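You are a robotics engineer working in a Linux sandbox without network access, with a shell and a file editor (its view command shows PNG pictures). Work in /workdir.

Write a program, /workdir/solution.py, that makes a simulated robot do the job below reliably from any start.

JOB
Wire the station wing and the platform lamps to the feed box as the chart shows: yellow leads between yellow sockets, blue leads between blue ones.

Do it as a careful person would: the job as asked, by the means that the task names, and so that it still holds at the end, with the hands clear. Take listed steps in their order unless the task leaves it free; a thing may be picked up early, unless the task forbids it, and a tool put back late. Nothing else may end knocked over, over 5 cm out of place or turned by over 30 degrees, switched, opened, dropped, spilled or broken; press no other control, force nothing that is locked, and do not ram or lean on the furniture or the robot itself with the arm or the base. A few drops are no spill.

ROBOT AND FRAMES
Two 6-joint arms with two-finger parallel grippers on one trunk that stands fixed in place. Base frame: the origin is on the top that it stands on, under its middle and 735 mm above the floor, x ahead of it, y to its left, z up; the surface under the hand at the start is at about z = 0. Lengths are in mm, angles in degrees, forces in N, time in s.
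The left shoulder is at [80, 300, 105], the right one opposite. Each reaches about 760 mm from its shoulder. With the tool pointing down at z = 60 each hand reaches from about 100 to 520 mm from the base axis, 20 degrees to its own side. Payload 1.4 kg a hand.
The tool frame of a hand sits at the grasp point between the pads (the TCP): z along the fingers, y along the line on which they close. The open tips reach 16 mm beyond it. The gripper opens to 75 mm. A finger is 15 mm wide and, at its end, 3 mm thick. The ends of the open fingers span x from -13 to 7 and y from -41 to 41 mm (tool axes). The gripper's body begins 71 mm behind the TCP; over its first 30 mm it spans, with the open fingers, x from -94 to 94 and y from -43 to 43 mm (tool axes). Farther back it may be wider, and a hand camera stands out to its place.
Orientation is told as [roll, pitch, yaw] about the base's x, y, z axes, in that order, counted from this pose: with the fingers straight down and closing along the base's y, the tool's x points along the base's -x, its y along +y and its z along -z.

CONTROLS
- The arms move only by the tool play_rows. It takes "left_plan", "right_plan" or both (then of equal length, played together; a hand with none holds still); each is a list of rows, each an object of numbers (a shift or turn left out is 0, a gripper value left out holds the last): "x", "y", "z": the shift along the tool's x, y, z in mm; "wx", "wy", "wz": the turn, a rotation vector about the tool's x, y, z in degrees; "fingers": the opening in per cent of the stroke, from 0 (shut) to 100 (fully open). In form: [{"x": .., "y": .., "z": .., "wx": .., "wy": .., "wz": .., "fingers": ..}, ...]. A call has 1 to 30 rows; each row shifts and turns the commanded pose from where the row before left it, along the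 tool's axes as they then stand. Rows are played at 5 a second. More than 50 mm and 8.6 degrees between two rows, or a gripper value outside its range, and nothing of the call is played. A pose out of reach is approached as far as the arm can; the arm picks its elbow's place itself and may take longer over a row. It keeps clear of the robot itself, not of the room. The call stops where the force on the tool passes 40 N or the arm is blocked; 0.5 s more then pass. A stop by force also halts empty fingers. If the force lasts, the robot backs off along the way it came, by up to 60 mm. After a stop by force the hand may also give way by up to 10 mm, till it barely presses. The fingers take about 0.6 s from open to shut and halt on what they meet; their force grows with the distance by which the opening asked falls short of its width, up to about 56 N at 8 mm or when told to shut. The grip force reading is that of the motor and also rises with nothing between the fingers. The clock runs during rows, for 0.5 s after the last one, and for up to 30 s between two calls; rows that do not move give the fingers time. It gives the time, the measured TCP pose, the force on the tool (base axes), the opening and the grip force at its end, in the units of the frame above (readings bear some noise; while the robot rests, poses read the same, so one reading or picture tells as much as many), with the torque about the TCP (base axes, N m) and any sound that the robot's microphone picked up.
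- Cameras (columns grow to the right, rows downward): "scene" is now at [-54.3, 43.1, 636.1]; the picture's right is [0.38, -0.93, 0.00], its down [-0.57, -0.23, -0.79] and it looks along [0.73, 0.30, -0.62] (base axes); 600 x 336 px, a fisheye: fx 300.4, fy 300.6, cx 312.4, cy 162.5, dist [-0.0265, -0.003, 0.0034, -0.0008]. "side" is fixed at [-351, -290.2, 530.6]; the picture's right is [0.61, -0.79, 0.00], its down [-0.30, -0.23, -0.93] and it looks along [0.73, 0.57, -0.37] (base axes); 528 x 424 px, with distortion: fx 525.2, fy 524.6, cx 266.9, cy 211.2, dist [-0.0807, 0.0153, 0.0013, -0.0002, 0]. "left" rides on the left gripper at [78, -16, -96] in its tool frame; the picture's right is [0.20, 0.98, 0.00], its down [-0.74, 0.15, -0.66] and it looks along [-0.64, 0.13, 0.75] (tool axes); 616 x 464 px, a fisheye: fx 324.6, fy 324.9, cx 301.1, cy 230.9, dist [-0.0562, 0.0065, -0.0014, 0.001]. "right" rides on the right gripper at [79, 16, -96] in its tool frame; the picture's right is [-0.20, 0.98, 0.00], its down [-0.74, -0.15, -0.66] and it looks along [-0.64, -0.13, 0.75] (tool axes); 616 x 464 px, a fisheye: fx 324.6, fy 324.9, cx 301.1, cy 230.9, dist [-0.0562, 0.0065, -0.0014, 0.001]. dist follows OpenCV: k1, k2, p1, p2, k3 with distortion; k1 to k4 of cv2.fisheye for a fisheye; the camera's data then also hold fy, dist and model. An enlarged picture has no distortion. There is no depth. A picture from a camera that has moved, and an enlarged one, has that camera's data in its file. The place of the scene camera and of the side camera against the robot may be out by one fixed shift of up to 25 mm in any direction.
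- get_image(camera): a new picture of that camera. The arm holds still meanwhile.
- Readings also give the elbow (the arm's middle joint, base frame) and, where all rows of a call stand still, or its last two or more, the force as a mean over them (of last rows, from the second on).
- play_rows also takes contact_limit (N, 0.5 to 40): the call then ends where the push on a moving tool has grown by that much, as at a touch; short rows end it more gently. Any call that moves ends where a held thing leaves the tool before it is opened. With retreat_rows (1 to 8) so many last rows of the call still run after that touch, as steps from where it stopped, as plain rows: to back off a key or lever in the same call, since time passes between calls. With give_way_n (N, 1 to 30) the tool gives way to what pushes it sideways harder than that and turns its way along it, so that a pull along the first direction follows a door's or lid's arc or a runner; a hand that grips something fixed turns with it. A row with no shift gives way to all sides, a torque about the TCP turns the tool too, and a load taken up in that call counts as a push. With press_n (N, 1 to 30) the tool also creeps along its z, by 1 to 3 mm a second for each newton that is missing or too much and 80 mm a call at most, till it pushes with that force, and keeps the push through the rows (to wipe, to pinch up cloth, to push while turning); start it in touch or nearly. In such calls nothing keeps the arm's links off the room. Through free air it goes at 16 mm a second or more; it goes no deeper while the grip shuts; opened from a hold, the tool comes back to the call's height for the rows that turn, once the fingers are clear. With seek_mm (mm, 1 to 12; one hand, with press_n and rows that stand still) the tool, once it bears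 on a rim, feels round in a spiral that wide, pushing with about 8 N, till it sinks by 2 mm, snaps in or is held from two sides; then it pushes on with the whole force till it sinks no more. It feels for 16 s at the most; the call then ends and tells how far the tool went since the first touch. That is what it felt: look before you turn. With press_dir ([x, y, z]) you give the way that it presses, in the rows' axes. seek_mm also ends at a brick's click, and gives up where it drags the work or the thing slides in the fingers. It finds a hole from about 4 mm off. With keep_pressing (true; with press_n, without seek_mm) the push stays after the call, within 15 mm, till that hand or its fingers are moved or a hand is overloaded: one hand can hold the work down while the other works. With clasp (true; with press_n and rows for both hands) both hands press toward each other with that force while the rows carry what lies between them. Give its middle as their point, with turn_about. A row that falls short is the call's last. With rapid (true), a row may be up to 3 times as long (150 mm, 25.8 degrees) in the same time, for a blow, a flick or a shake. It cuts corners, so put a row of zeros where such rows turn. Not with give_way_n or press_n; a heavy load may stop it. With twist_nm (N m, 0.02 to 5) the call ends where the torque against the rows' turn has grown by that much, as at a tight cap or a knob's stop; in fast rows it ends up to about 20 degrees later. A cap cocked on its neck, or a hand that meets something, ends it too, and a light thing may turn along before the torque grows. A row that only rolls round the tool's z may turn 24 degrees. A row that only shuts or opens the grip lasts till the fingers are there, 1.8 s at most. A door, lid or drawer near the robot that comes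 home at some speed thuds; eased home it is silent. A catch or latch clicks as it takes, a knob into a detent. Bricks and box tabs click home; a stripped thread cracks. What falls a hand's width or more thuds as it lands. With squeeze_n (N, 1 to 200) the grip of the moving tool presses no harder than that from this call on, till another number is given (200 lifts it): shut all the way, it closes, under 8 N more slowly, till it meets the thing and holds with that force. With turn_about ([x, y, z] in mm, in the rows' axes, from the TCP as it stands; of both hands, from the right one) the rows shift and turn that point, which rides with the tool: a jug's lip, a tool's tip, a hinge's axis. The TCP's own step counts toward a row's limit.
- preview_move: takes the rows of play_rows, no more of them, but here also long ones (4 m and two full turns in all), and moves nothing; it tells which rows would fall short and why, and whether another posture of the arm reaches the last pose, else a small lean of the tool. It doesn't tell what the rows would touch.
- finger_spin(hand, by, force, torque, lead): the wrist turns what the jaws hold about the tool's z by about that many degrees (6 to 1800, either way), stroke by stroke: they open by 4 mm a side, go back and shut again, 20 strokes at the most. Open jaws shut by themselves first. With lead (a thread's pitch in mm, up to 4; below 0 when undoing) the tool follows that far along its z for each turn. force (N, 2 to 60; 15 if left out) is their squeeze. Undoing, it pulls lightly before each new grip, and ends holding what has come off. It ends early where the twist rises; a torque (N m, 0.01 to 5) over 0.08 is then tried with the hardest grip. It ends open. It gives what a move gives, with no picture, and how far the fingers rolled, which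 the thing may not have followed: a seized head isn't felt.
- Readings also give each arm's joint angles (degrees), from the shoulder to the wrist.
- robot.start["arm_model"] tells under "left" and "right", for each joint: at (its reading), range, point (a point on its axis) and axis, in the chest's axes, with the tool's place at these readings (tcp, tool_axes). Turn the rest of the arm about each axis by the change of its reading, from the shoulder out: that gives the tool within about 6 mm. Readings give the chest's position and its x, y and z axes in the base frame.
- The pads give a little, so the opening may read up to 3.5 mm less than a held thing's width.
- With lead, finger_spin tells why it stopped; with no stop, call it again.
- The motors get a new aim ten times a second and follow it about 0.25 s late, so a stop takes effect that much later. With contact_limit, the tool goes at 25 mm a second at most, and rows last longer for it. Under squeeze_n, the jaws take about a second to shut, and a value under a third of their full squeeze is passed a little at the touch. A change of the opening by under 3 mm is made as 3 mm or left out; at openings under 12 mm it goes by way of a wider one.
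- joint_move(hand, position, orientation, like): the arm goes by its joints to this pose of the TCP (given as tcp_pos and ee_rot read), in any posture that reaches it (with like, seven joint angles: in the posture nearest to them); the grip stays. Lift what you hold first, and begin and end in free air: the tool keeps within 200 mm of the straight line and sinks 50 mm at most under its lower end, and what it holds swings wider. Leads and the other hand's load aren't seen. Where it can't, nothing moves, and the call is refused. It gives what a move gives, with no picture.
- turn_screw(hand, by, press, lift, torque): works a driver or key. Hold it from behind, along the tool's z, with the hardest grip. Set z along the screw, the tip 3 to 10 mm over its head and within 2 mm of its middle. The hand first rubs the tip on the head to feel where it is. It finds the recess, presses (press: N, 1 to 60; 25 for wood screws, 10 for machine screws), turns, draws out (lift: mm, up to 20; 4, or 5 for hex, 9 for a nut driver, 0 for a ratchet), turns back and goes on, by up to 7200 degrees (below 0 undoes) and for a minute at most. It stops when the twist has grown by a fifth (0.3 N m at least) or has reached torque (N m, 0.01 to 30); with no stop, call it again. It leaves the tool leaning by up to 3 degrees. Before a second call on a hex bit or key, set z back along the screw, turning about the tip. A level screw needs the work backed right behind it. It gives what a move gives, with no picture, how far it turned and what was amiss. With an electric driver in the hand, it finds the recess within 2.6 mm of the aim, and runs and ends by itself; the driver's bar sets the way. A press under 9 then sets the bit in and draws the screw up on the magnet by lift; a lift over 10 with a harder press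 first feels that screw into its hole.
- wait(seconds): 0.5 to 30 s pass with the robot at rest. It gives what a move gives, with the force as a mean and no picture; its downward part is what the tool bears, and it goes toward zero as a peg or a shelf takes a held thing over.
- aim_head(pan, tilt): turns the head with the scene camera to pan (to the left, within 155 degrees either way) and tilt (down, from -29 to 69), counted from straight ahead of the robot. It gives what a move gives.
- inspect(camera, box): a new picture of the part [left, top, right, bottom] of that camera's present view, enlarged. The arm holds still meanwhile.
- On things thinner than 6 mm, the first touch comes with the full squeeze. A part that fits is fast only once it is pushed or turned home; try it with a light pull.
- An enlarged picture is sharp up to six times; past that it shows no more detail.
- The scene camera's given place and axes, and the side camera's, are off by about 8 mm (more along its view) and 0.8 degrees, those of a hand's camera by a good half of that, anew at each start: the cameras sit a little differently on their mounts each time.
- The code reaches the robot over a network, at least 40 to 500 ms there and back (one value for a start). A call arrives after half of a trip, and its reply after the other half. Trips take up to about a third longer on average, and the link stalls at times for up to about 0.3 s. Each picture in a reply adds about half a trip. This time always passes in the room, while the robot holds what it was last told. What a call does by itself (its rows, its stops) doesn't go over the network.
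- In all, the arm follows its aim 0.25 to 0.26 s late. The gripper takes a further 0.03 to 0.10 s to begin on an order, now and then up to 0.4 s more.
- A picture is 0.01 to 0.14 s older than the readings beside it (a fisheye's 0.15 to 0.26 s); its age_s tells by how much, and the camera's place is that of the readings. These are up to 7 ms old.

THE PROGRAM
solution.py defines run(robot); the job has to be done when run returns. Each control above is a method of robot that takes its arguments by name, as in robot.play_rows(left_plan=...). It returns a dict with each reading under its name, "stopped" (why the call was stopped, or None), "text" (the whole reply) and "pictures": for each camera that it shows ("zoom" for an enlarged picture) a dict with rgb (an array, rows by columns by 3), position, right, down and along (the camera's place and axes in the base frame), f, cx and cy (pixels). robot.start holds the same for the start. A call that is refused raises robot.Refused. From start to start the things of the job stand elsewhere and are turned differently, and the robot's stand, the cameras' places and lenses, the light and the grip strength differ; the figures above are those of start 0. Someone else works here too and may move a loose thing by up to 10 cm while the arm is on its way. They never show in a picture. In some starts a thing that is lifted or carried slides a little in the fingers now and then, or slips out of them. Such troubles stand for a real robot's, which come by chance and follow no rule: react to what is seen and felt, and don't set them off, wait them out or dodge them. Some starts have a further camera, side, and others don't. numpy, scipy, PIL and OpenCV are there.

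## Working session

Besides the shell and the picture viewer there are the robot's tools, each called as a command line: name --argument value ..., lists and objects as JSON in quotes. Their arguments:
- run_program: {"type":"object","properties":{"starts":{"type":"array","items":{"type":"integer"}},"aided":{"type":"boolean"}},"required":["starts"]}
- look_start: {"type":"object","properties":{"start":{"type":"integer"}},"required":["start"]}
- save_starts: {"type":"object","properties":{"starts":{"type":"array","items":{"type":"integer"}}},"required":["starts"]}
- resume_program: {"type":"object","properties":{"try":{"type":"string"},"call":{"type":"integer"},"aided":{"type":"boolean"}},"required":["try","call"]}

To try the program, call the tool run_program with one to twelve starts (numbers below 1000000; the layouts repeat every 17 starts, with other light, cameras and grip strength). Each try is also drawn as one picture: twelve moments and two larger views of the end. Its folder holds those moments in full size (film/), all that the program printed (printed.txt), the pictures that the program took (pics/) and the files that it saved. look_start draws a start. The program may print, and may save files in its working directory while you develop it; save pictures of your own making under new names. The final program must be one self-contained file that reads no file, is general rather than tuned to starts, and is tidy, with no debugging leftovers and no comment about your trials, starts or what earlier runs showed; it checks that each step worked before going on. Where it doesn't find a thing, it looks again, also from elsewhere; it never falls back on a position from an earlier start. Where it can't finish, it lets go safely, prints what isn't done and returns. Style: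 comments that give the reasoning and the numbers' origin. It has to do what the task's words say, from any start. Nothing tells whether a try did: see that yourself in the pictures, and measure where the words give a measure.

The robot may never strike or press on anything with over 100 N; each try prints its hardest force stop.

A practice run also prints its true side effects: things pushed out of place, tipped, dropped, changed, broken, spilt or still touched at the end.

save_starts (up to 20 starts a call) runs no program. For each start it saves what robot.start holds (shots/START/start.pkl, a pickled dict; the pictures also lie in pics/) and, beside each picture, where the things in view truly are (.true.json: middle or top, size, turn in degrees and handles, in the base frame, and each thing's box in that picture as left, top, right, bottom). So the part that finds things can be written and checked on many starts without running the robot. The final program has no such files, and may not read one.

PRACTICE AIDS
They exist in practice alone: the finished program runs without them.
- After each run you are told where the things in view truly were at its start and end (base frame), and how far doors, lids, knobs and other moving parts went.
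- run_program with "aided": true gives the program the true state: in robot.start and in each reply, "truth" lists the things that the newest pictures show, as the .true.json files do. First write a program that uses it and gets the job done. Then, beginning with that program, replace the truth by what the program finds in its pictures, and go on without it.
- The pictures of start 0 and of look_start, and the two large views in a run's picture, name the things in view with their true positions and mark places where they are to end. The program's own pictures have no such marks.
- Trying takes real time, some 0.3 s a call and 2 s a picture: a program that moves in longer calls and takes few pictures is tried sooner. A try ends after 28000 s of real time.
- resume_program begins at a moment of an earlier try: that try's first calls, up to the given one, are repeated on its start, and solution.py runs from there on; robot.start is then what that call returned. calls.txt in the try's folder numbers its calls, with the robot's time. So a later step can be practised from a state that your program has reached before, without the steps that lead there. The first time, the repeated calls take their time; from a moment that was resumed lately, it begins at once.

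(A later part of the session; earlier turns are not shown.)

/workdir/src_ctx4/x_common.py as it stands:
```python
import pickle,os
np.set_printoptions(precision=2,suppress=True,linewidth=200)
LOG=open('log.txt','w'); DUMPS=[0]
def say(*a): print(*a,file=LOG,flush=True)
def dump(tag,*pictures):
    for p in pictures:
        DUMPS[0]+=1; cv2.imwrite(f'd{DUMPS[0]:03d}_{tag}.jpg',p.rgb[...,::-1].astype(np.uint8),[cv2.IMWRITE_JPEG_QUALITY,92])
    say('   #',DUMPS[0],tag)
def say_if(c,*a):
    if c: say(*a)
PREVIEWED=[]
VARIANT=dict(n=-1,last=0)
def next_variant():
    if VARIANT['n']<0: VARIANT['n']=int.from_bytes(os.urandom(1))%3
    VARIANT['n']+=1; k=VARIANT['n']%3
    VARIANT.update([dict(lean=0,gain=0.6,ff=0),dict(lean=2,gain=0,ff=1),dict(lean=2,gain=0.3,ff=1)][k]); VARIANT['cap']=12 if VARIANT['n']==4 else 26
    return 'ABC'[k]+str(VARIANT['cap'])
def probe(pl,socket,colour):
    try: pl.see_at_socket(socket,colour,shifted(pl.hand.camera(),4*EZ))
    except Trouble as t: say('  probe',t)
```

```bash
cd /workdir && wc -l src/*.py && cat build.py src/x_common.py src/x_limit.py && cat src/p1_geometry.py src/p2_board.py
```

```text
    95 src/devlib.py
   135 src/p1_geometry.py
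   198 src/p2_board.py
   233 src/p3_arm.py
   114 src/p4_plug.py
   181 src/p5_hand.py
    67 src/p6_survey.py
   423 src/p7_work.py
   214 src/p8_job.py
    82 src/track.py
    57 src/x1.py
    16 src/x2.py
    12 src/x3.py
    26 src/x4.py
    44 src/x5.py
    30 src/x6.py
     7 src/x7.py
    32 src/x8.py
    14 src/x9.py
    11 src/x_common.py
    22 src/x_help.py
     1 src/x_limit.py
  2014 total
import sys,glob
parts=sorted(glob.glob('/workdir/src/p[0-9]_*.py'))
src=''.join(open(p).read() for p in parts)
open('/workdir/core.py','w').write(src)
for extra in sys.argv[1:]: src+='\n\n'+open(extra).read()
open('/workdir/solution.py','w').write(src)
import pickle,os
np.set_printoptions(precision=2,suppress=True,linewidth=200)
LOG=open('log.txt','w'); DUMPS=[0]; META=open('meta.pkl','wb')
def say(*a): print(*a,file=LOG,flush=True)
def dump(tag,p,**extra):
    DUMPS[0]+=1; name=f'd{DUMPS[0]:03d}_{tag}.jpg'
    cv2.imwrite(name,p.rgb[...,::-1].astype(np.uint8),[cv2.IMWRITE_JPEG_QUALITY,95,cv2.IMWRITE_JPEG_SAMPLING_FACTOR,cv2.IMWRITE_JPEG_SAMPLING_FACTOR_444])
    pickle.dump(dict(name=name,tag=tag,focal=p.focal,centre=p.centre,read=p.read,fisheye=p.fisheye,**extra),META); META.flush()
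    say('   #',DUMPS[0],tag)
def say_if(c,*a):
    if c: say(*a)
LIMIT=170
from functools import lru_cache
from itertools import permutations, product

import cv2
import numpy as np
from scipy.ndimage import gaussian_filter1d
from scipy.spatial import ConvexHull


class Trouble(Exception):
    """A step did not work; the hand lets go, and the job goes on from a new look."""


# ---------------------------------------------------------------- geometry
# Lengths are in mm and angles in degrees; a pose is a 4 x 4 matrix.

EX, EY, EZ = np.eye(3)
DOWN = np.diag([-1.0, 1.0, -1.0])  # the tool's axes at roll = pitch = yaw = 0


def unit(v):
    v = np.asarray(v, float)
    return v / np.maximum(np.linalg.norm(v, axis=-1, keepdims=True), 1e-12)


def turn(vector):
    """The rotation matrix of a rotation vector."""
    return cv2.Rodrigues(np.radians(np.asarray(vector, float)))[0]


def turn_of(matrix):
    """The rotation vector of a rotation matrix (of less than half a turn)."""
    m = matrix[:3, :3]
    sine = np.array([m[2, 1] - m[1, 2], m[0, 2] - m[2, 0], m[1, 0] - m[0, 1]]) / 2
    return unit(sine) * np.degrees(np.arctan2(np.linalg.norm(sine), (np.trace(m) - 1) / 2))


def pose(axes=np.eye(3), place=(0, 0, 0)):
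    out = np.eye(4)
    out[:3, :3], out[:3, 3] = axes, place
    return out


def inverse(p):
    return pose(p[:3, :3].T, -p[:3, :3].T @ p[:3, 3])


def apply(p, points):
    return np.asarray(points, float) @ p[:3, :3].T + p[:3, 3]


def shifted(p, by):
    return pose(p[:3, :3], p[:3, 3] + by)


def nudged(p, by):
    """The pose turned about its own origin by by[:3] and shifted by by[3:]."""
    return pose(turn(by[:3]) @ p[:3, :3], p[:3, 3] + by[3:])


def difference(a, b):
    """What nudges pose b onto pose a."""
    return np.r_[turn_of(a[:3, :3] @ b[:3, :3].T), a[:3, 3] - b[:3, 3]]


def heading_of(v):
    return np.degrees(np.arctan2(v[1], v[0]))


def towards(heading):
    return np.array([np.cos(np.radians(heading)), np.sin(np.radians(heading)), 0.0])


def wrapped(angle):
    return (angle + 180) % 360 - 180


def jacobian(function, x, step=1e-3):
    value = function(x)
    return value, np.stack([(function(x + d * step) - value) / step for d in np.eye(len(x))], -1)


class Picture:
    """A picture with its lens. `read` is the camera's pose as the robot reports it."""

    def __init__(self, data):
        self.rgb = data["rgb"].astype(np.float32)
        self.size = np.array(self.rgb.shape[1::-1])
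        u, _, v = np.linalg.svd(np.array([data["right"], data["down"], data["along"]], float).T)
        self.read = pose(u @ v, data["position"])
        self.focal = np.array([data["f"], data.get("fy", data["f"])])
        self.centre = np.array([data["cx"], data["cy"]])
        self.fisheye = data["dist"] if data.get("model") == "fisheye" else None

    def _stretch(self, angle):
        k, a2 = self.fisheye, angle * angle
        return 1 + a2 * (k[0] + a2 * (k[1] + a2 * (k[2] + a2 * k[3])))

    def pixels(self, camera, points):
        """Where the points appear if the camera has this pose."""
        p = (np.asarray(points, float) - camera[:3, 3]) @ camera[:3, :3]
        if self.fisheye is None:
            scale = 1 / np.maximum(p[..., 2], 1e-3)
        else:
            radius = np.hypot(p[..., 0], p[..., 1]) + 1e-9
            angle = np.arctan2(radius, p[..., 2])
            scale = angle * self._stretch(angle) / radius
        return p[..., :2] * scale[..., None] * self.focal + self.centre

    def rays(self, camera, pixels):
        p = (np.asarray(pixels, float) - self.centre) / self.focal
        if self.fisheye is None:
            local = unit(np.concatenate([p, np.ones_like(p[..., :1])], -1))
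        else:
            angle = bent = np.linalg.norm(p, axis=-1, keepdims=True)
            for _ in range(8):
                angle = bent / self._stretch(angle)
            local = np.concatenate([unit(p) * np.sin(angle), np.cos(angle)], -1)
        return local @ camera[:3, :3].T

    def shows(self, pixels, border=3):
        return ((pixels > border) & (pixels < self.size - 1 - border)).all(-1)

    def sample(self, pixels, image=None):
        """The colours at a two-dimensional array of pixel places."""
        grid = np.clip(pixels, -10, 10000).astype(np.float32)
        return cv2.remap(self.rgb if image is None else image, grid[..., 0], grid[..., 1],
                         cv2.INTER_LINEAR, borderMode=cv2.BORDER_REPLICATE)

    def box(self, camera, points, least=50):
        """The part of this picture around the points, as `inspect` wants it."""
        p = self.pixels(camera, points).reshape(-1, 2)
        half = np.minimum(np.maximum((p.max(0) - p.min(0)) / 2, least), self.size / 2)
        middle = np.clip((p.max(0) + p.min(0)) / 2, half, self.size - half)
        return [int(v) for v in np.r_[middle - half, middle + half]]


# ---------------------------------------------------------------- the board
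# All work is planned in the board's frame: x to the board's back, y to its left, z up,
# the origin on the table under the middle of the feed box's socket strip.
# The sizes were measured on enlarged pictures of the board.

PITCH, RING, TOP, DECK = 34.0, 8.15, 40.0, 8.05
FRONT, BACK, EDGE, END = -20.1, 26.1, -24.1, 309.0
STRIP, SMALL = 116.0, 38.05
PAIRS = {"STATION WING": 214.8, "LAMPS": 77.95, "TRACK": 0.0, "WING": -77.95, "PLATFORM": -214.8}
RED, GREEN, BLUE = np.eye(3)


def socket_place(pair, colour):
    """In each pair the yellow (+) socket is the left one."""
    return np.array([0, PAIRS[pair] + (PITCH if colour == "yellow" else -PITCH) / 2, TOP])


def socket_boxes():
    return [((FRONT, PAIRS[pair] - half, DECK), (BACK, PAIRS[pair] + half, TOP))
            for pair, half in (("STATION WING", SMALL), ("TRACK", STRIP), ("PLATFORM", SMALL))]


def solids():
    return np.array(socket_boxes() + [
        ((28, -59, 8), (101, 59, 50)),      # the feed box's case
        ((43, 182, 8), (123, 291, 110)),    # the station
        ((48, -299, 8), (105, -129, 19)),   # the platform
    ], float)


class Edges:
    """Points on a thing's edges, each with the edge's direction, the direction that leads
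    out of the thing, and the mix of colour channels that rises on the way out.
    A crease has no way out (0, 0, 0): there the mix may rise or fall."""

    def __init__(self, rows):
        self.points, self.along, self.out, self.mix = np.array(rows, float).reshape(-1, 4, 3).transpose(1, 0, 2)

    def part(self, keep):
        return Edges(np.stack([self.points, self.along, self.out, self.mix], 1)[keep])

    def in_picture(self, picture, camera):
        """The edge points' pixels and the outward normals there."""
        at = picture.pixels(camera, self.points)
        along = picture.pixels(camera, self.points + 0.05 * self.along) - at
        normal = unit(along[:, ::-1] * [-1, 1])
        out = picture.pixels(camera, self.points + 0.05 * self.out) - at
        return at, normal * np.where((out * normal).sum(1) < 0, -1, 1)[:, None]

    def find(self, picture, camera, reach):
        """Looks across each edge, up to `reach` pixels, for the step in colour that belongs to it.
        Gives the steps' pixels, the normals, which points are in view and which have a step."""
        at, normal = self.in_picture(picture, camera)
        steps = np.arange(-reach - 3, reach + 4)
        line = at[:, None] + normal[:, None] * steps[:, None]
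        aside = (normal[:, ::-1] * [-1.5, 1.5])[:, None]
        colours = sum(picture.sample(line + k * aside) for k in (-1, 0, 1)) / 3
        slope = gaussian_filter1d((colours * self.mix[:, None]).sum(-1), 1.0, axis=1, order=1)[:, 2:-2]
        slope = np.where(self.out.any(1)[:, None], slope, np.abs(slope))
        before, here, after = slope[:, :-2], slope[:, 1:-1], slope[:, 2:]
        steps = steps[3:-3]
        # The cameras' grain makes slopes of up to about 2 levels a pixel. Near steps are preferred.
        merit = np.where((here >= before) & (here > after) & (here > 2.5),
                         np.sqrt(np.abs(here)) / (1 + (steps / (0.6 * reach)) ** 2), 0)
        best = np.arange(len(at)), merit.argmax(1)
        bend = np.minimum(before[best] - 2 * here[best] + after[best], -1e-6)
        offset = steps[best[1]] + np.clip((before[best] - after[best]) / (2 * bend), -1, 1)
        in_view = picture.shows(at)
        return at + normal * offset[:, None], normal, in_view, in_view & (merit[best] > 0)


def edge_line(a, b, out, mix, count):
    a, b = np.array(a, float), np.array(b, float)
    return [(a + (b - a) * s, unit(b - a), out, mix) for s in np.linspace(0.08, 0.92, count)]


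def board_edges(eye):
    """The edges of the white boxes, the socket rings and the board that can be seen from `eye`.
    White has more blue than anything around it, but a blue ring stands out in red."""
    rows = edge_line((EDGE, -END, -0.8), (EDGE, END, -0.8), -EZ, BLUE, 60)  # with its shadow
    for (x0, y0, z0), (x1, y1, z1) in socket_boxes():
        count = int(8 + (y1 - y0) / 7)
        for x, z, out in ((x0, z1, -EX), (x1, z1, EX), (x0, z0, -EZ)):
            rows += edge_line((x, y0, z), (x, y1, z), out, -BLUE, count)
        for y, out in ((y0, -EY), (y1, EY)):
            rows += edge_line((x0, y, z1), (x1, y, z1), out, -BLUE, 8)
            if out[1] * (eye[1] - y) > 0:
                rows += edge_line((x0, y, z0), (x1, y, z0), -EZ, -BLUE, 6)
                rows += edge_line((x1, y, z0), (x1, y, z1), EX, -BLUE, 6)
            else:
                rows += edge_line((x0, y, z0), (x0, y, z1), out, -BLUE, 8)
    for pair in PAIRS:
        for colour, mix in (("yellow", BLUE), ("blue", RED)):
            rows += [(socket_place(pair, colour) + RING * towards(a), towards(a + 90), towards(a), mix)
                     for a in np.arange(0, 360, 22.5)]
    edges = Edges(rows)
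    return edges.part(~hidden(edges.points, eye))


def hidden(points, eye):
    """Which points have one of the board's solids between them and the eye."""
    sight = eye - points + 1e-9
    blocks = solids()
    a, b = (blocks[:, None, 0] + 0.4 - points) / sight, (blocks[:, None, 1] - 0.4 - points) / sight
    enter, leave = np.minimum(a, b).max(-1), np.maximum(a, b).min(-1)
    return ((leave > enter) & (leave > 0) & (enter < 1)).any(0)


def fit_edges(pictures, edges_from, camera_at, spread, reaches):
    """Finds the parameters x, near 0 within `spread`, at which a thing's edges lie on the pictures'.
    camera_at(x) is the camera's pose in the thing's frame; edges_from(eye) gives the edges.
    Gives x, the information that the pictures hold on x, and the share and number of edges that fit."""
    x, prior = np.zeros(len(spread)), np.diag(1 / np.square(spread, dtype=float))
    for reach in reaches:
        camera = camera_at(x)
        edges = edges_from(camera[:3, 3])
        if not len(edges.points):
            return x, 0 * prior, 0, 0
        matches, in_view = [], 0
        for picture in pictures:
            found, normal, seen, good = edges.find(picture, camera, reach)
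            matches.append((picture, edges.points[good], found[good], normal[good]))
            in_view += seen.sum()

        def misses(x):
            camera = camera_at(x)
            return np.concatenate([((p.pixels(camera, points) - found) * normal).sum(1)
                                   for p, points, found, normal in matches])

        scale = max(reach / 4, 0.5)
        for power in (1, 1, 2, 2):
            miss, slope = jacobian(misses, x)
            # Wrong matches lose their weight. Neighbours err alike, so four count as one.
            weight = (1 + (miss / scale) ** 2) ** -power / (4 * scale ** 2)
            information = slope.T @ (slope * weight[:, None])
            x = x - np.linalg.solve(information + prior, slope.T @ (weight * miss) + prior @ x)
    fitting = (np.abs(misses(x)) < 1.2).sum()
    return x, information, fitting / max(in_view, 1), fitting


def sweep_camera(picture, camera, span):
    """Turns the camera by up to `span` to where the board's edges lie best on the picture's."""
    edges = board_edges(camera[:3, 3])
    at, normal = edges.in_picture(picture, camera)
    near = picture.shows(at, -40)
    at, normal, mix = at[near], normal[near], edges.mix[near]
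    soft = cv2.GaussianBlur(picture.rgb, (0, 0), 2)
    slopes = np.pad(np.stack([cv2.Sobel(soft, -1, 1, 0), cv2.Sobel(soft, -1, 0, 1)], 2) / 8,
                    ((1, 1), (1, 1), (0, 0), (0, 0)))
    weights = (normal[:, :, None] * mix[:, None]).astype(np.float32)
    rays = picture.rays(np.eye(4), at)
    best = (-1, camera)
    for roll in np.arange(-4.5, 4.6, 1.5):
        for pan in np.arange(-span, span + 0.1, 0.6):
            turns = np.array([turn((tilt, pan, roll)) for tilt in np.arange(-span, span + 0.1, 0.6)])
            place = np.clip(np.round(picture.pixels(np.eye(4), rays @ turns)).astype(int) + 1, 0, picture.size + 1)
            score = np.clip((slopes[place[..., 1], place[..., 0]] * weights).sum((2, 3)), 0, 6).sum(1)
            if score.max() > best[0]:
                best = (score.max(), camera @ pose(turns[score.argmax()]))
    return best[1]


def track_board(pictures, camera, reaches=(12, 8, 5, 3, 3)):
    """The pose of a camera that is roughly at `camera`, from its pictures of the board."""
    x, information, share, count = fit_edges(pictures, board_edges, lambda x: nudged(camera, x),
                                             (3, 3, 3, 15, 15, 15), reaches)
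    return nudged(camera, x), information, share, count


def hue_of(colours):
    """Green against blue: about 1 above the table's on yellow and 1.1 below it on blue,
    0.25 above on the wooden board and 0.35 below on white and grey, whatever the light."""
    return np.log((colours[..., 1] + 6) / (colours[..., 2] + 6))


def board_guesses(picture):
    """Poses in the base frame at which the board's eight yellow and blue rings meet spots
    of those colours, best first."""
    cell, low = 2.0, np.array([0.0, -600.0])
    x, y = np.meshgrid(np.arange(low[0], 900, cell), np.arange(low[1], 1000, cell))
    hue = hue_of(picture.sample(picture.pixels(picture.read, np.stack([x, y, np.full(x.shape, TOP)], -1))))
    spot = cv2.GaussianBlur(hue, (0, 0), 1.5) - cv2.GaussianBlur(hue, (0, 0), 6)
    # The camera may be out by 25 mm in 600, which moves the outer rings by a ring's radius.
    spots = {colour: cv2.blur(cv2.dilate(np.clip(sign * spot, 0, 0.25), np.ones((5, 5))), (3, 3))
             for colour, sign in (("yellow", 1), ("blue", -1))}
    guesses = []
    for heading in np.arange(-120, 120, 1.0):
        score = sum(np.roll(spots[colour], -np.round(socket_place(pair, colour)[1] * towards(heading + 90)[1::-1] / cell)
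                            .astype(int), (0, 1)) for pair in PAIRS if pair != "TRACK" for colour in spots)
        best = np.unravel_index(score.argmax(), score.shape)
        guesses.append((score[best], pose(turn(heading * EZ), (x[best], y[best], 0))))
    kept = []
    for _, guess in sorted(guesses, key=lambda g: -g[0]):
        if all(np.abs(difference(guess, other)).max() > 12 for other in kept):
            kept.append(guess)
    return kept[:3]
```

```bash
cd /workdir && cat src/p3_arm.py src/p4_plug.py
```

```text
# ---------------------------------------------------------------- the left arm
# The links' sizes are those of robot.start["arm_model"], turned to right angles.

ARM_FOOT = np.array([60.0, 300.0, 105.0])
JOINT_RANGE = np.array([[-148, 173], [-88, 118], [2, 175], [-88, 88], [2, 178], [-118, 118]], float)
WRIST_TO_TCP = np.array([44.0, 0.0, 166.3])
# Friction makes each joint stop this far short of its command, going up and going down.
LAG_UP = np.array([0.42, 1.1, 0.8, 1.5, 1.2, 0.9])
LAG_DOWN = np.array([0.40, 1.5, 1.3, 1.5, 1.3, 0.9])
STIFFNESS = np.radians([80, 80, 80, 10, 10, 10])  # N m for each degree of lag


def chain(q):
    """The joints' axes, a point on each, and the tool's pose, in the base frame."""
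    links = (((0, 0, 0), -EZ, 0), ((20, 0, 0), EY, 0), ((0, 0, 264), EY, 90),
             ((245, 0, 60), EY, 90), ((0, 0, -74), EX, 90), ((0, 0, 0), EZ, 0))
    axes, points, frame, place = [], [], np.eye(3), ARM_FOOT
    for angle, (offset, axis, zero) in zip(q, links):
        place = place + frame @ offset
        frame = frame @ turn(axis * (angle - zero))
        axes.append(frame @ axis)
        points.append(place)
    return np.array(axes), np.array(points), pose(frame @ DOWN, place + frame @ DOWN @ WRIST_TO_TCP)


def tool_at(q):
    return chain(q)[2]


def moves_at(q):
    """How the TCP moves for a degree of each joint."""
    axes, points, tool = chain(q)
    return np.radians(np.cross(axes, tool[:3, 3] - points))


def joints_for(tool):
    """The joint angles for a tool pose in the base frame, elbow up; None beyond the arm's reach."""
    wrist = apply(tool, -WRIST_TO_TCP) - ARM_FOOT
    swing = heading_of(wrist)
    m = turn(-swing * EZ) @ tool[:3, :3] @ DOWN
    pitch, yaw, roll = np.arctan2(m[0, 2], m[2, 2]), np.arcsin(np.clip(-m[1, 2], -1, 1)), np.arctan2(m[1, 0], m[1, 1])
    out, up = np.hypot(wrist[0], wrist[1]) - 20 + 74 * np.sin(pitch), wrist[2] + 74 * np.cos(pitch)
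    upper, fore, span = 264.0, np.hypot(245, 60), np.hypot(out, up)
    if not 20 < span < upper + fore:
        return None
    elbow = np.pi - np.arccos((upper ** 2 + fore ** 2 - span ** 2) / (2 * upper * fore)) + np.arctan2(60, 245)
    shoulder = np.arctan2(out, up) - np.arccos((upper ** 2 + span ** 2 - fore ** 2) / (2 * upper * span))
    return np.r_[-swing, np.degrees([shoulder, elbow, pitch + np.pi - shoulder - elbow, yaw + np.pi / 2, roll])]


def joint_room(q):
    """How far the tightest joint is from its end; the stretched elbow (14 degrees) counts as one."""
    return -99 if q is None else min((q - JOINT_RANGE[:, 0]).min(), (JOINT_RANGE[:, 1] - q).min(), (q[2] - 14) / 4)


def raised(q, height):
    """The joint angles at which the shoulder alone has lifted the hand by that much."""
    return q - (0, np.degrees(height / (np.linalg.norm((tool_at(q)[:3, 3] - ARM_FOOT)[:2]) - 20)), 0, 0, 0, 0)


def lead_for(q, point, force):
    """How far the commands must lead the joints to press with `force` at `point` (base frame)."""
    axes, points, _ = chain(q)
    return (axes * np.cross(point - points, force)).sum(1) / 1000 / STIFFNESS


def weight_torques(q):
    """Roughly the torque (N m) that the arm's weight puts on each joint; only its shape matters."""
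    axes, points, tool = chain(q)
    middles = np.array([(points[1] + points[2]) / 2, (points[2] + points[3]) / 2, (points[3] + points[4]) / 2,
                        points[4], apply(tool, (-40, 0, -95))])
    weights = np.array([13.0, 10.0, 4.5, 4.0, 8.0]) * np.triu(np.ones((6, 5)), -1)
    levers = (weights @ middles - weights.sum(1)[:, None] * points) / 1000
    return axes[:, 1] * levers[:, 0] - axes[:, 0] * levers[:, 1]


class Calibration:
    """Where the hand truly is for given readings: a Kalman filter, fed with the hand camera's
    views of the board. Its state holds each joint's zero error, sag under weight and play,
    the error of the camera's mount and the board's place."""

    ZERO, SAG, PLAY, MOUNT, BOARD = (slice(k, k + 6) for k in range(0, 30, 6))

    def __init__(self, mount, board):
        self.mount_read, self.board_seen = mount, board
        self.x = np.zeros(30)
        self.x[self.SAG] = (0, 0.04, 0.03, 0.35, 0.4, 0)
        self.x[self.PLAY] = (0.18, 0.03, 0.03, 0.12, 0.15, 0.12)
        self.covariance = np.diag(np.square([1, 1, 1.5, 3, 2.5, 2.5,
                                             1e-3, 0.04, 0.04, 0.2, 0.3, 1e-3,
                                             0.08, 0.04, 0.04, 0.1, 0.1, 0.1,
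                                             0.6, 0.6, 0.6, 3, 3, 3,
                                             1, 1, 1.5, 20, 20, 8]))

    def mount(self, x=None):
        return nudged(self.mount_read, (self.x if x is None else x)[self.MOUNT])

    def board(self, x=None):
        """The board's pose in the base frame."""
        return nudged(self.board_seen, (self.x if x is None else x)[self.BOARD])

    def errors(self, q, drive, x=None):
        """True minus read joint angles. `drive` is -1 to 1: which way each motor last pulled."""
        x = self.x if x is None else x
        return x[self.ZERO] + x[self.SAG] * weight_torques(q) - x[self.PLAY] * drive

    def tool(self, q, drive, x=None):
        return inverse(self.board(x)) @ tool_at(q + self.errors(q, drive, x))

    def joints(self, tool, drive=0.0):
        """The readings at which the tool truly has this pose in the board's frame."""
        q = joints_for(self.board() @ tool)
        return None if q is None else q - self.errors(q, drive)

    def learn(self, miss_at, noise, gate=np.inf):
        """Takes in a measurement; miss_at(x) is how far it is from what the state x predicts."""
        x = self.x
        for _ in range(2):
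            miss, slope = jacobian(miss_at, x)
            miss = miss + slope @ (self.x - x)
            spread = slope @ self.covariance @ slope.T + noise
            gain = self.covariance @ slope.T @ np.linalg.inv(spread)
            x = self.x - gain @ miss
        surprise = np.sqrt(miss @ np.linalg.solve(spread, miss))
        if surprise < gate:
            self.x, self.covariance = x, self.covariance - gain @ slope @ self.covariance
        return surprise


def read_tool(reply):
    roll, pitch, yaw = reply["left_ee_rot"]
    return pose(turn(yaw * EZ) @ turn(pitch * EY) @ turn(roll * EX) @ DOWN, reply["left_tcp_pos"])


def rows_for(step, count):
    """So many rows that make this step, given in the tool's frame, along a straight line."""
    spin = turn_of(step) / count
    return [dict(zip(("x", "y", "z", "wx", "wy", "wz"), np.r_[turn(spin * k).T @ step[:3, 3] / count, spin].tolist()))
            for k in range(count)]


class Arm:
    """Moves the left arm by its joints, making up for their friction."""

    def __init__(self, robot):
        self.robot = robot
        self.snapped = False  # whether a plug was heard to go home
        self.adrift = False   # whether the commanded pose is known only roughly
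        self.note(robot.start)
        self.command = self.q.copy()

    def note(self, reply):
        self.reply = reply
        self.q = joints_for(read_tool(reply))
        if self.q is None:
            self.q = np.delete(np.array(reply["left_joint angles"], float), 2)
        self.width = reply["left_gripper_width"]
        self.snapped |= "snap" in reply["text"]
        say_if('heard' in reply["text"], '  HEARD', [l for l in reply["text"].split('\n') if 'heard' in l], reply['t'])
        return reply

    @property
    def drive(self):
        lag = self.command - self.q
        return np.clip(lag / np.where(lag > 0, LAG_UP, LAG_DOWN), -1, 1)

    def rows_to(self, commands):
        rows, last = [], tool_at(self.command)
        for target in map(tool_at, commands):
            step, last = inverse(last) @ target, target
            # Just inside the limits of a row, 50 mm and 8.6 degrees.
            rows += rows_for(step, int(max(np.linalg.norm(step[:3, 3]) / 48, np.linalg.norm(turn_of(step)) / 8.4)) + 1)
        return rows

    def reaches(self, commands):
        text = self.robot.preview_move(left_plan=self.rows_to(commands))["text"]
        return "short by" not in text

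    def play(self, commands, rest=1):
        """Plays these joint commands, one row each, and `rest` rows that stand still."""
        rows = self.rows_to(commands) + [{"x": 0}] * rest
        self.command = commands[-1]
        for k in range(0, len(rows), 30):
            reply = self.note(self.robot.play_rows(left_plan=rows[k:k + 30]))
            self.adrift |= bool(reply["stopped"]) or "out of reach" in reply["text"]
            say_if("out of reach" in reply["text"], 'NOTE', [l for l in reply["text"].split('\n') if 'out of reach' in l])
            if reply["stopped"]:
                say('STOPPED', reply["stopped"][:70], reply["t"], (self.command - self.q).round(1), reply["left_contact_force"])
                self.command = self.q.copy()
                return False
        return True

    def anchor(self):
        """Rows are steps from the commanded pose, which a stop or a pose out of reach shifts by an unknown
        amount. A joint move to where the hand is makes it known again; that needs free air."""
        q = np.clip(self.q, JOINT_RANGE[:, 0] + 1, JOINT_RANGE[:, 1] - 1)
        tool = tool_at(q)
        m = tool[:3, :3] @ DOWN
        angles = np.degrees([np.arctan2(m[2, 1], m[2, 2]), -np.arcsin(m[2, 0]), np.arctan2(m[1, 0], m[0, 0])])
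        try:
            self.note(self.robot.joint_move(hand="left", position=tool[:3, 3].tolist(), orientation=angles.tolist(),
                                            like=np.insert(q, 2, 0).tolist()))
            say('NOTE anchored', self.command - q, self.q - q)
            self.command, self.adrift = q, False
        except self.robot.Refused as why:
            say('NOTE anchor refused', why)
            pass  # the next move tries again from elsewhere

    def follow(self, path):
        """Leads the readings along a path of joint angles: each joint that is to move is commanded
        ahead by its lag."""
        commands, last, lead = [], self.q, np.clip(self.command - self.q, -LAG_DOWN, LAG_UP)
        for q in path:
            lead = np.where(q - last > 0.05, LAG_UP, np.where(q - last < -0.05, -LAG_DOWN, lead))
            commands.append(np.clip(q + lead, JOINT_RANGE[:, 0] + 0.3, JOINT_RANGE[:, 1] - 0.3))
            last = q
        return self.play(commands)

    def sweep(self, corners, degrees=6.0, mm=35.0):
        """Follows straight lines in joint space through the corners, at about that much a row."""
        corners = np.array([self.q, *corners])
        places = np.array([tool_at(q)[:3, 3] for q in corners])
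        lengths = np.maximum(np.abs(np.diff(corners, axis=0)).max(1) / degrees,
                             np.linalg.norm(np.diff(places, axis=0), axis=1) / mm)
        reached = np.r_[0, np.cumsum(lengths + 1e-6)]
        stops = np.linspace(0, reached[-1], int(reached[-1]) + 2)[1:]
        return self.follow(np.array([np.interp(stops, reached, angles) for angles in corners.T]).T)

    def grip(self, width, **options):
        self.note(self.robot.play_rows(left_plan=[{"fingers": min(width / 0.75, 100)}], **options))
        return self.width


# ---------------------------------------------------------------- the plugs
# A plug's frame: the origin at the shoulder where the pin leaves the body, x towards the tip.
# Lying on the table it rests on a flat of its six-sided body, with z up.

PIN, AXIS_HEIGHT = 14.0, 5.6
MIDDLE = np.array([-13.5, 0.0, 0.0])  # of the body
BODY = ((0.0, 5.4), (-1.0, 6.43), (-25.0, 6.43), (-27.0, 4.93))  # x and the radius of the corners there
RELIEF = ((-27.0, 3.5), (-35.0, 2.3))
# Mixes of red, green and blue that are lower on a plug than on the table, the chart or a finger.
OUTSIDE = {"blue": np.array([1.0, 0.0, -0.6]), "yellow": np.array([0.0, -0.5, 1.0])}


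def plug_edges(eye, colour):
    """The outline and the creases of a plug's body, and the outline of its relief, as seen from `eye`."""
    corners = np.array([[(x, r * np.cos(a), r * np.sin(a)) for a in np.radians(np.arange(0, 360, 60))]
                        for x, r in BODY])
    following = np.roll(corners, -1, 1)
    sides = unit(np.cross(corners[1:] - corners[:-1], following[:-1] - corners[:-1]))
    normals = np.concatenate([np.tile(EX, (1, 6, 1)), sides, np.tile(-EX, (1, 6, 1))])
    rows = []

    def add(a, b, first, second, count):
        facing = sum(normal @ unit(eye - a) > 0.03 for normal in (first, second))
        if facing:
            rows.extend(edge_line(a, b, *((first + second, OUTSIDE[colour]) if facing == 1 else (0 * EX, (1, 1, 1))), count))

    for k in range(6):
        add(corners[1, k], corners[2, k], normals[2, k], normals[2, k - 1], 24)
        for ring in range(4):
            add(corners[ring, k], following[ring, k], normals[ring, k], normals[ring + 1, k], 6)
    across = unit(np.cross(EX, eye))
    for out in (across, -across):
        (x0, r0), (x1, r1) = RELIEF
        rows += edge_line(x0 * EX + r0 * out, x1 * EX + r1 * out, out, OUTSIDE[colour], 9)[2:]
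    return Edges(rows)


def fit_plug(picture, camera, plug, colour, spread, clear=None):
    """Fits a plug's edges, starting from the pose `plug`; `spread` bounds its turns and shifts along
    its own axes. clear(points) tells which points are not hidden. Gives the pose and the share that fits."""
    def edges_from(eye, creases):
        edges = plug_edges(eye, colour)
        keep = edges.out.any(1) | creases
        return edges.part(keep if clear is None else keep & clear(apply(plug, edges.points)))

    def placed(x):
        return plug @ pose(place=MIDDLE) @ pose(turn(x[:3]), x[3:]) @ pose(place=-MIDDLE)

    # The creases lie close together and mislead from afar, so the outline comes first.
    mm = picture.focal[0] / np.linalg.norm(plug[:3, 3] - camera[:3, 3])
    for creases, reaches in ((False, (5 * mm, 4 * mm, 2 * mm, mm)), (True, (0.7 * mm, 0.4 * mm, 3, 3))):
        x, _, share, _ = fit_edges([picture], lambda eye: edges_from(eye, creases),
                                   lambda x: inverse(placed(x)) @ camera, spread, [max(int(r), 3) for r in reaches])
        plug = placed(x)
    return plug, share


class TopView:
    """A map of the table at the height of a lying plug's axis, one cell to the mm, made from pictures.
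    For each colour it holds how surely a cell has it."""

    def __init__(self, views, low, high):
        self.low = np.array(low[:2], float)
        x, y = np.meshgrid(np.arange(low[0], high[0]), np.arange(low[1], high[1]))
        points = np.stack([x, y, np.full(x.shape, AXIS_HEIGHT)], -1)
        self.seen, hue = np.zeros(x.shape, bool), np.zeros(x.shape, np.float32)
        for picture, camera in views:
            pixels = picture.pixels(camera, points)
            new = picture.shows(pixels) & ~self.seen
            hue[new] = hue_of(picture.sample(pixels, cv2.GaussianBlur(picture.rgb, (0, 0), 0.8)))[new]
            self.seen |= new
        table = hue[self.seen & (x < EDGE)]
        hue = np.where(self.seen, hue - np.median(table), 0) if len(table) else 0 * hue
        self.colour = {"yellow": np.clip((hue - 0.25) / 0.25, 0, 1).astype(np.float32),
                       "blue": np.clip((-hue - 0.5) / 0.3, 0, 1).astype(np.float32)}
        on_table = (x < EDGE) | (np.abs(y) > END)
        self.cells = {colour: points[(strength > 0.5) & on_table] - 2 * EZ for colour, strength in self.colour.items()}

    def clutter(self, tool, own, colour, margin=3):
        """The area (mm^2) of cords and plugs that fingers at this pose would come down on or sweep up,
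        not counting the plug of this colour that lies at `own` and the start of its cord."""
        area = 0
        for kind, points in self.cells.items():
            points = points[np.abs(points - tool[:3, 3]).max(1) < 60]
            local = apply(inverse(own), points)
            foreign = (np.abs(local[:, 1]) > 8.5) | (local[:, 0] > 3) | (local[:, 0] < -55) | (kind != colour)
            points = apply(inverse(tool), points[foreign])
            points[:, 1] = np.maximum(np.abs(points[:, 1]) - OPEN / 2, 0)
            area += (outside(points, 0) < margin).sum()
        return area

    def plugs(self, colour, least=0.6):
        """The poses of the lying plugs of this colour, best match first."""
        grid = np.stack(np.meshgrid(*[np.arange(-26, 27)] * 2), -1)
        scores = []
        headings = np.arange(0, 360, 10)
        for heading in headings:
            along = grid @ towards(heading)[:2] + MIDDLE[0]
            across = np.abs(grid @ towards(heading + 90)[:2])
            parts = ((1.0, -26, -1, 0, 5), (0.35, -37, -28, 0, 2.2),                 # body and relief
                     (-0.5, -26, 0, 9.5, 13), (-0.5, 1.5, 8, 0, 6), (-0.25, -39, -32, 6, 9))  # bare around
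            masks = [(w, (along > a) & (along < b) & (across >= c) & (across < d)) for w, a, b, c, d in parts]
            kernel = sum(w * mask / mask.sum() for w, mask in masks) / 1.35
            scores.append(cv2.filter2D(self.colour[colour], -1, kernel.astype(np.float32)))
        best, which, found = np.max(scores, 0), np.argmax(scores, 0), []
        while best.max() > least:
            row, column = np.unravel_index(best.argmax(), best.shape)
            axes = turn(headings[which[row, column]] * EZ)
            found.append((pose(axes, np.r_[self.low + (column, row), AXIS_HEIGHT] - axes @ MIDDLE), best.max()))
            ends = [tuple(np.round((column, row) + k * axes[:2, 0]).astype(int).tolist()) for k in (-14, 14)]
            cv2.line(best, *ends, 0, 15)
        return found
```

```bash
cd /workdir && cat src/p5_hand.py src/p6_survey.py
```

```text
# ---------------------------------------------------------------- the hand and its camera

PARKED = np.array([0, -35, 85, 55, 90, 0.0])  # folded back, out of the head camera's view
SCENERY = np.concatenate([solids(), [
    ((EDGE, -END, 0), (135, END, DECK)),      # the board itself
    ((70, -290, 0), (88, -140, 75)),          # the platform's lamps
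    ((135, -330, 0), (400, 330, 290)),        # the chart that leans behind the board
]])


@lru_cache
def gripper(width):
    """The gripper, opened that wide, as convex parts in the tool's frame. A finger is slim for 30 mm and
    then flares; its front edge is straight, and its back edge slopes to the corner of the body."""
    sections = ((16, -8, 3), (-14, -39, 8), (-66, -94, 25))  # z, the back edge's x, the thickness
    fingers = [[(x, side * (width / 2 + out), z) for z, back, thick in pair for x in (7, back) for out in (0, thick)]
               for pair in (sections[:2], sections[1:]) for side in (-1, 1)]
    blocks = (product((-94, 10), (-45, 45), (-66, -110)),     # the body
              product((-80, -8), (-35, 35), (-110, -210)),    # the wrist
              product((77, 113), (-34, 2), (-102, -138)))     # the camera
    return [ConvexHull(list(corners)) for corners in (*fingers, *blocks)]


def outside(points, width):
    """About how far points, given in the tool's frame, lie outside the gripper."""
    return np.min([(points @ part.equations[:, :3].T + part.equations[:, 3]).max(-1) for part in gripper(round(width))], 0)


def clearance(tool, width, points):
    near = apply(inverse(tool), points)
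    return outside(near[(np.abs(near) < (130, 70, 220)).all(1)], width).min(initial=20)


def tops_of(blocks):
    """Points all over the blocks' tops, which are what a hand from above would meet."""
    return np.array([(x, y, z1) for (x0, y0, _), (x1, y1, z1) in blocks
                     for x in np.linspace(x0, x1, int((x1 - x0) / 8) + 2) for y in np.linspace(y0, y1, int((y1 - y0) / 4) + 2)])


def skin_of(plugs):
    """Points on the surface of these plugs."""
    ring = [(x, r * np.cos(a), r * np.sin(a)) for x, r in ((PIN, 2), (7, 2), *product(range(-24, 1, 4), [6.2]), *RELIEF)
            for a in np.radians(np.arange(0, 360, 60))]
    return np.array([apply(plug, ring) for plug in plugs]).reshape(-1, 3)


def standing(socket, heading=0.0):
    """The pose of a plug that is home in this socket, for a hand that points along `heading`."""
    return pose(turn(heading * EZ) @ turn(90 * EY) @ turn(180 * EX), socket)


class Hand:
    """The left hand in the board's frame: where it is, how it gets somewhere and what it sees."""

    def __init__(self, robot, arm, board):
        self.robot, self.arm = robot, arm
        self.lens = Picture(robot.start["pictures"]["left"])
        self.calibration = Calibration(inverse(read_tool(robot.start)) @ self.lens.read, board)
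        self.scenery = tops_of(SCENERY[:-1])
        self.taken = []  # the sockets in which plugs stand

    def tool(self):
        return self.calibration.tool(self.arm.q, self.arm.drive)

    def camera(self):
        return self.tool() @ self.calibration.mount()

    def room(self, tool):
        return joint_room(self.calibration.joints(tool))

    def foot(self):
        return apply(inverse(self.calibration.board()), ARM_FOOT)

    def corrected(self, goal, tool, wanted, gain=1.0):
        """The joint angles to aim at instead of `goal`, which has brought the tool to `tool` and not to `wanted`.
        Where a joint of the wrist is at its end, the first three keep the place right at the cost of the turn."""
        board = self.calibration.board()
        start, end = joints_for(board @ tool), joints_for(board @ wanted)
        if start is None or end is None:
            raise Trouble("the place is out of reach")
        goal = goal + gain * (end - start)
        within = np.clip(goal, JOINT_RANGE[:, 0] + 2, JOINT_RANGE[:, 1] - 2)
        moves = moves_at(within)
        within[:3] += np.linalg.solve(moves[:3].T, (goal - within) @ moves)
        return within

    def shift(self, by, mm=10):
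        """Moves the tool along a straight line, at about so many mm a row."""
        tool = self.tool()
        return self.arm.sweep([self.corrected(self.arm.q, tool, shifted(tool, by * k / 3)) for k in (1, 2, 3)], mm / 5, mm)

    def rising(self, tool):
        """How the tool moves for each mm that the shoulder alone lifts it."""
        out = tool[:3, 3] - self.foot()
        return np.r_[-out[2] * out[:2] / (out[:2] @ out[:2]), 1]

    def sink(self, by):
        """Lets the hand down with the shoulder alone, which is exact, since friction holds the other joints.
        Each mm beyond a touch presses with about 0.3 N."""
        return self.arm.follow([raised(self.arm.q, -by * k / 3) for k in (1, 2, 3, 3)])

    def obstacles(self, loose=()):
        """Points on the board, on the plugs that stand in it and on these loose ones."""
        return np.concatenate([self.scenery, skin_of([*map(standing, self.taken), *loose])])

    def past_fingers(self, points):
        """Which of these points the fingers do not hide from the hand's camera."""
        points = apply(inverse(self.tool()), points)[:, None]
        sights = points + (self.calibration.mount()[:3, 3] - points) * np.linspace(0.01, 0.6, 24)[:, None]
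        return outside(sights, self.arm.width).min(1) > 0.5

    def picture(self):
        return Picture(self.robot.get_image(camera="left")["pictures"]["left"])

    def enlarged(self, camera, points):
        return Picture(self.robot.inspect(camera="left", box=self.lens.box(camera, points))["pictures"]["zoom"])

    def look(self, sweeps=(0, 4), least=0.55):
        """Takes a picture and learns from the board in it. Gives the picture, the camera's pose,
        and whether the board bore that pose out."""
        calibration, q, drive, picture = self.calibration, self.arm.q, self.arm.drive, self.picture()
        for span in sweeps:
            camera = sweep_camera(picture, self.camera(), span) if span else self.camera()
            camera, information, share, count = track_board([picture], camera, (12, 12, 8, 8, 5, 3, 3))
            noise = np.linalg.inv(information + np.eye(6) * 1e-3) + np.diag(np.repeat([0.15, 0.6], 3) ** 2)
            say('  look', span, difference(camera, self.camera()).round(1), round(share, 2), count)
            if share > least and count > 80 and calibration.learn(
                    lambda x: difference(calibration.tool(q, drive, x) @ calibration.mount(x), camera), noise, 7) < 7:
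                return picture, camera, True
        return picture, self.camera(), False

    def travel(self, q, margin=40):
        """Goes to the joint angles q. Wherever the straight way would pass less than `margin` over the
        table, the scenery or the arching cords of standing plugs, the shoulder lifts the whole arm."""
        if self.arm.adrift:
            self.arm.anchor()
        start = self.arm.q
        points = np.concatenate([((part.points[:, None] + part.points) / 2)[np.triu_indices(8)]
                                 for part in gripper(round(self.arm.width))])
        blocks = np.concatenate([SCENERY] + [[(socket - 50, socket + (50, 50, 65))] for socket in self.taken])

        def lift_at(joints):
            for lift in np.arange(0, 60, 1.5):
                p = apply(self.calibration.tool(joints - lift * np.eye(6)[1], 0), points)
                over = ((p[:, None, :2] > blocks[:, 0, :2] - 12) & (p[:, None, :2] < blocks[:, 1, :2] + 12)).all(-1)
                if (p[:, 2] - (over * blocks[:, 1, 2]).max(1)).min() > margin:
                    break
            return lift

        way = np.linspace(start, q, 13)
        lifts = np.array([lift_at(joints) for joints in way])
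        way[:, 1] -= np.max([lift - 3 * np.abs(np.arange(13) - k) for k, lift in enumerate(lifts)], 0)
        return self.arm.sweep([*way, q])

    def arrive(self, q, steeply=True):
        """Joints that stick cannot make small steps, but they do stop within a millimetre of the same
        place after the same run-up. So every fine move starts from about a degree back. The wrist turns
        against the shoulder's swing to keep the fingers in line, and against the elbow to come down steeply."""
        moves = moves_at(q)
        way = np.array([0.7, 1, 0.8, -1.4 if steeply else 1.2, -1.2 * np.sign(moves[4] @ moves[0]), 1.2])
        start, back = self.arm.q, q - way
        count = int(np.abs(back - start).max() / 2.5) + 1
        return self.arm.follow([*np.linspace(start, back, count + 1)[1:], *np.linspace(back, q, 4)])

    def calibrate(self):
        """Looks at the board from a few postures. The first is high, since the head camera's idea of
        the board's place may be 30 mm out and the hand's readings 6 degrees."""
        learnt = 0
        for place, aside, tilt in (((-90, 0, 200), 0, 10), ((-80, 90, 140), -20, 50), ((-80, -90, 140), 25, 20),
                                   ((-110, 40, 150), -60, 10), ((-120, -40, 220), 20, 30), ((-100, 0, 130), 50, 40)):
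            heading = heading_of(place - self.foot()) + aside
            tools = [pose(turn(heading * EZ) @ turn(-t * EY) @ DOWN, place) for t in range(tilt, 70, 5)]
            tools = [tool for tool in tools if self.room(tool) > 4]
            if tools and self.travel(self.calibration.joints(tools[0]), 60):
                learnt += self.look((0, 5, 14), 0.68)[2]
            if learnt == 4:
                break
        say('cal', self.calibration.x)
        return learnt >= 2


# ---------------------------------------------------------------- the view from the head

class Survey:
    """Finds the board and the loose plugs with the head's camera while the arm is parked."""

    def __init__(self, robot):
        self.robot, self.board, self.camera = robot, None, None

    def picture(self):
        return Picture(self.robot.get_image(camera="scene")["pictures"]["scene"])

    def enlarged(self, wide, points, least=50):
        return Picture(self.robot.inspect(camera="scene", box=wide.box(self.camera, points, least))["pictures"]["zoom"])

    def find_board(self):
        for pan, tilt in ((25, 52), (55, 45), (-5, 45), (25, 35), (85, 45), (-35, 45)):
            self.robot.aim_head(pan=pan, tilt=tilt)
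            self.robot.wait(seconds=0.5)
            wide = self.picture()
            for guess in board_guesses(wide):
                self.camera, _, share, count = track_board([wide], inverse(guess) @ wide.read, (6, 4, 3, 3))
                # On the board itself three quarters of the edges fit, elsewhere less than half.
                if share > 0.6 and count > 300:
                    close = [self.enlarged(wide, [(-30, y - 110, 0), (30, y + 110, TOP)]) for y in (-170, 0, 170)]
                    self.camera = track_board(close, self.camera, (8, 5, 3, 3))[0]
                    seen = wide.read @ inverse(self.camera)
                    self.board = pose(turn(heading_of(seen[:3, 0]) * EZ), seen[:3, 3] * (1, 1, 0))
                    return True
        return False

    def depth(self, socket, colour, tag='depth'):
        """How deep a plug stands in this socket, and the share of its edges that bear that out."""
        close = self.enlarged(self.picture(), [socket + 15 * EZ])
        camera = track_board([close], self.camera, (5, 3, 3))[0]
        fits = [fit_plug(close, camera, shifted(standing(socket, heading), (PIN - depth) * EZ), colour, (10, 1, 1, 2, 0.6, 0.6))
                for depth, heading in product((PIN, 9.5, 5), (0, 20, 40))]
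        plug, share = max(fits, key=lambda fit: fit[1])
        say('  ' + tag.upper(), socket[1], round(TOP + PIN - plug[2, 3], 1), round(share, 2), [(round(TOP + PIN - p[2, 3]), round(s, 2)) for p, s in fits])
        dump(tag, close, camera=camera, socket=socket, colour=colour)
        return TOP + PIN - plug[2, 3], share

    def plugs(self):
        """The poses of the loose plugs of each colour, and a map of the table."""
        low, high = (-450, -520), (60, 520)
        wide = self.picture()
        rough, close = TopView([(wide, self.camera)], low, high), []
        for colour in OUTSIDE:
            for plug, _ in rough.plugs(colour, 0.3)[:12]:
                middle = apply(plug, MIDDLE)
                if middle[0] < EDGE + 5 or abs(middle[1]) > END:
                    if not any(p.shows(p.pixels(self.camera, middle), 110) for p in close):
                        close.append(self.enlarged(wide, [middle]))
        top = TopView([(p, self.camera) for p in close + [wide]], low, high)
        found = {colour: [] for colour in OUTSIDE}
        for colour in OUTSIDE:
            for plug, score in top.plugs(colour)[:12]:
                middle = apply(plug, MIDDLE)
                showing = [p for p in close if p.shows(p.pixels(self.camera, middle), 50)]
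                if showing and (middle[0] < EDGE + 5 or abs(middle[1]) > END):
                    plug, share = fit_plug(showing[0], self.camera, plug, colour, (3, 3, 10, 5, 5, 1))
                    say('  survey', colour, round(score, 2), round(share, 2), apply(plug, MIDDLE).round(0), round(heading_of(plug[:3, 0])))
                    if share > 0.4 or score > 0.85:
                        found[colour].append(plug)
        dump('survey', self.enlarged(wide, [(-250, -330, 0), (-250, 330, 0), (60, -330, 100), (60, 330, 100)]), camera=self.camera)
        return found, top
```

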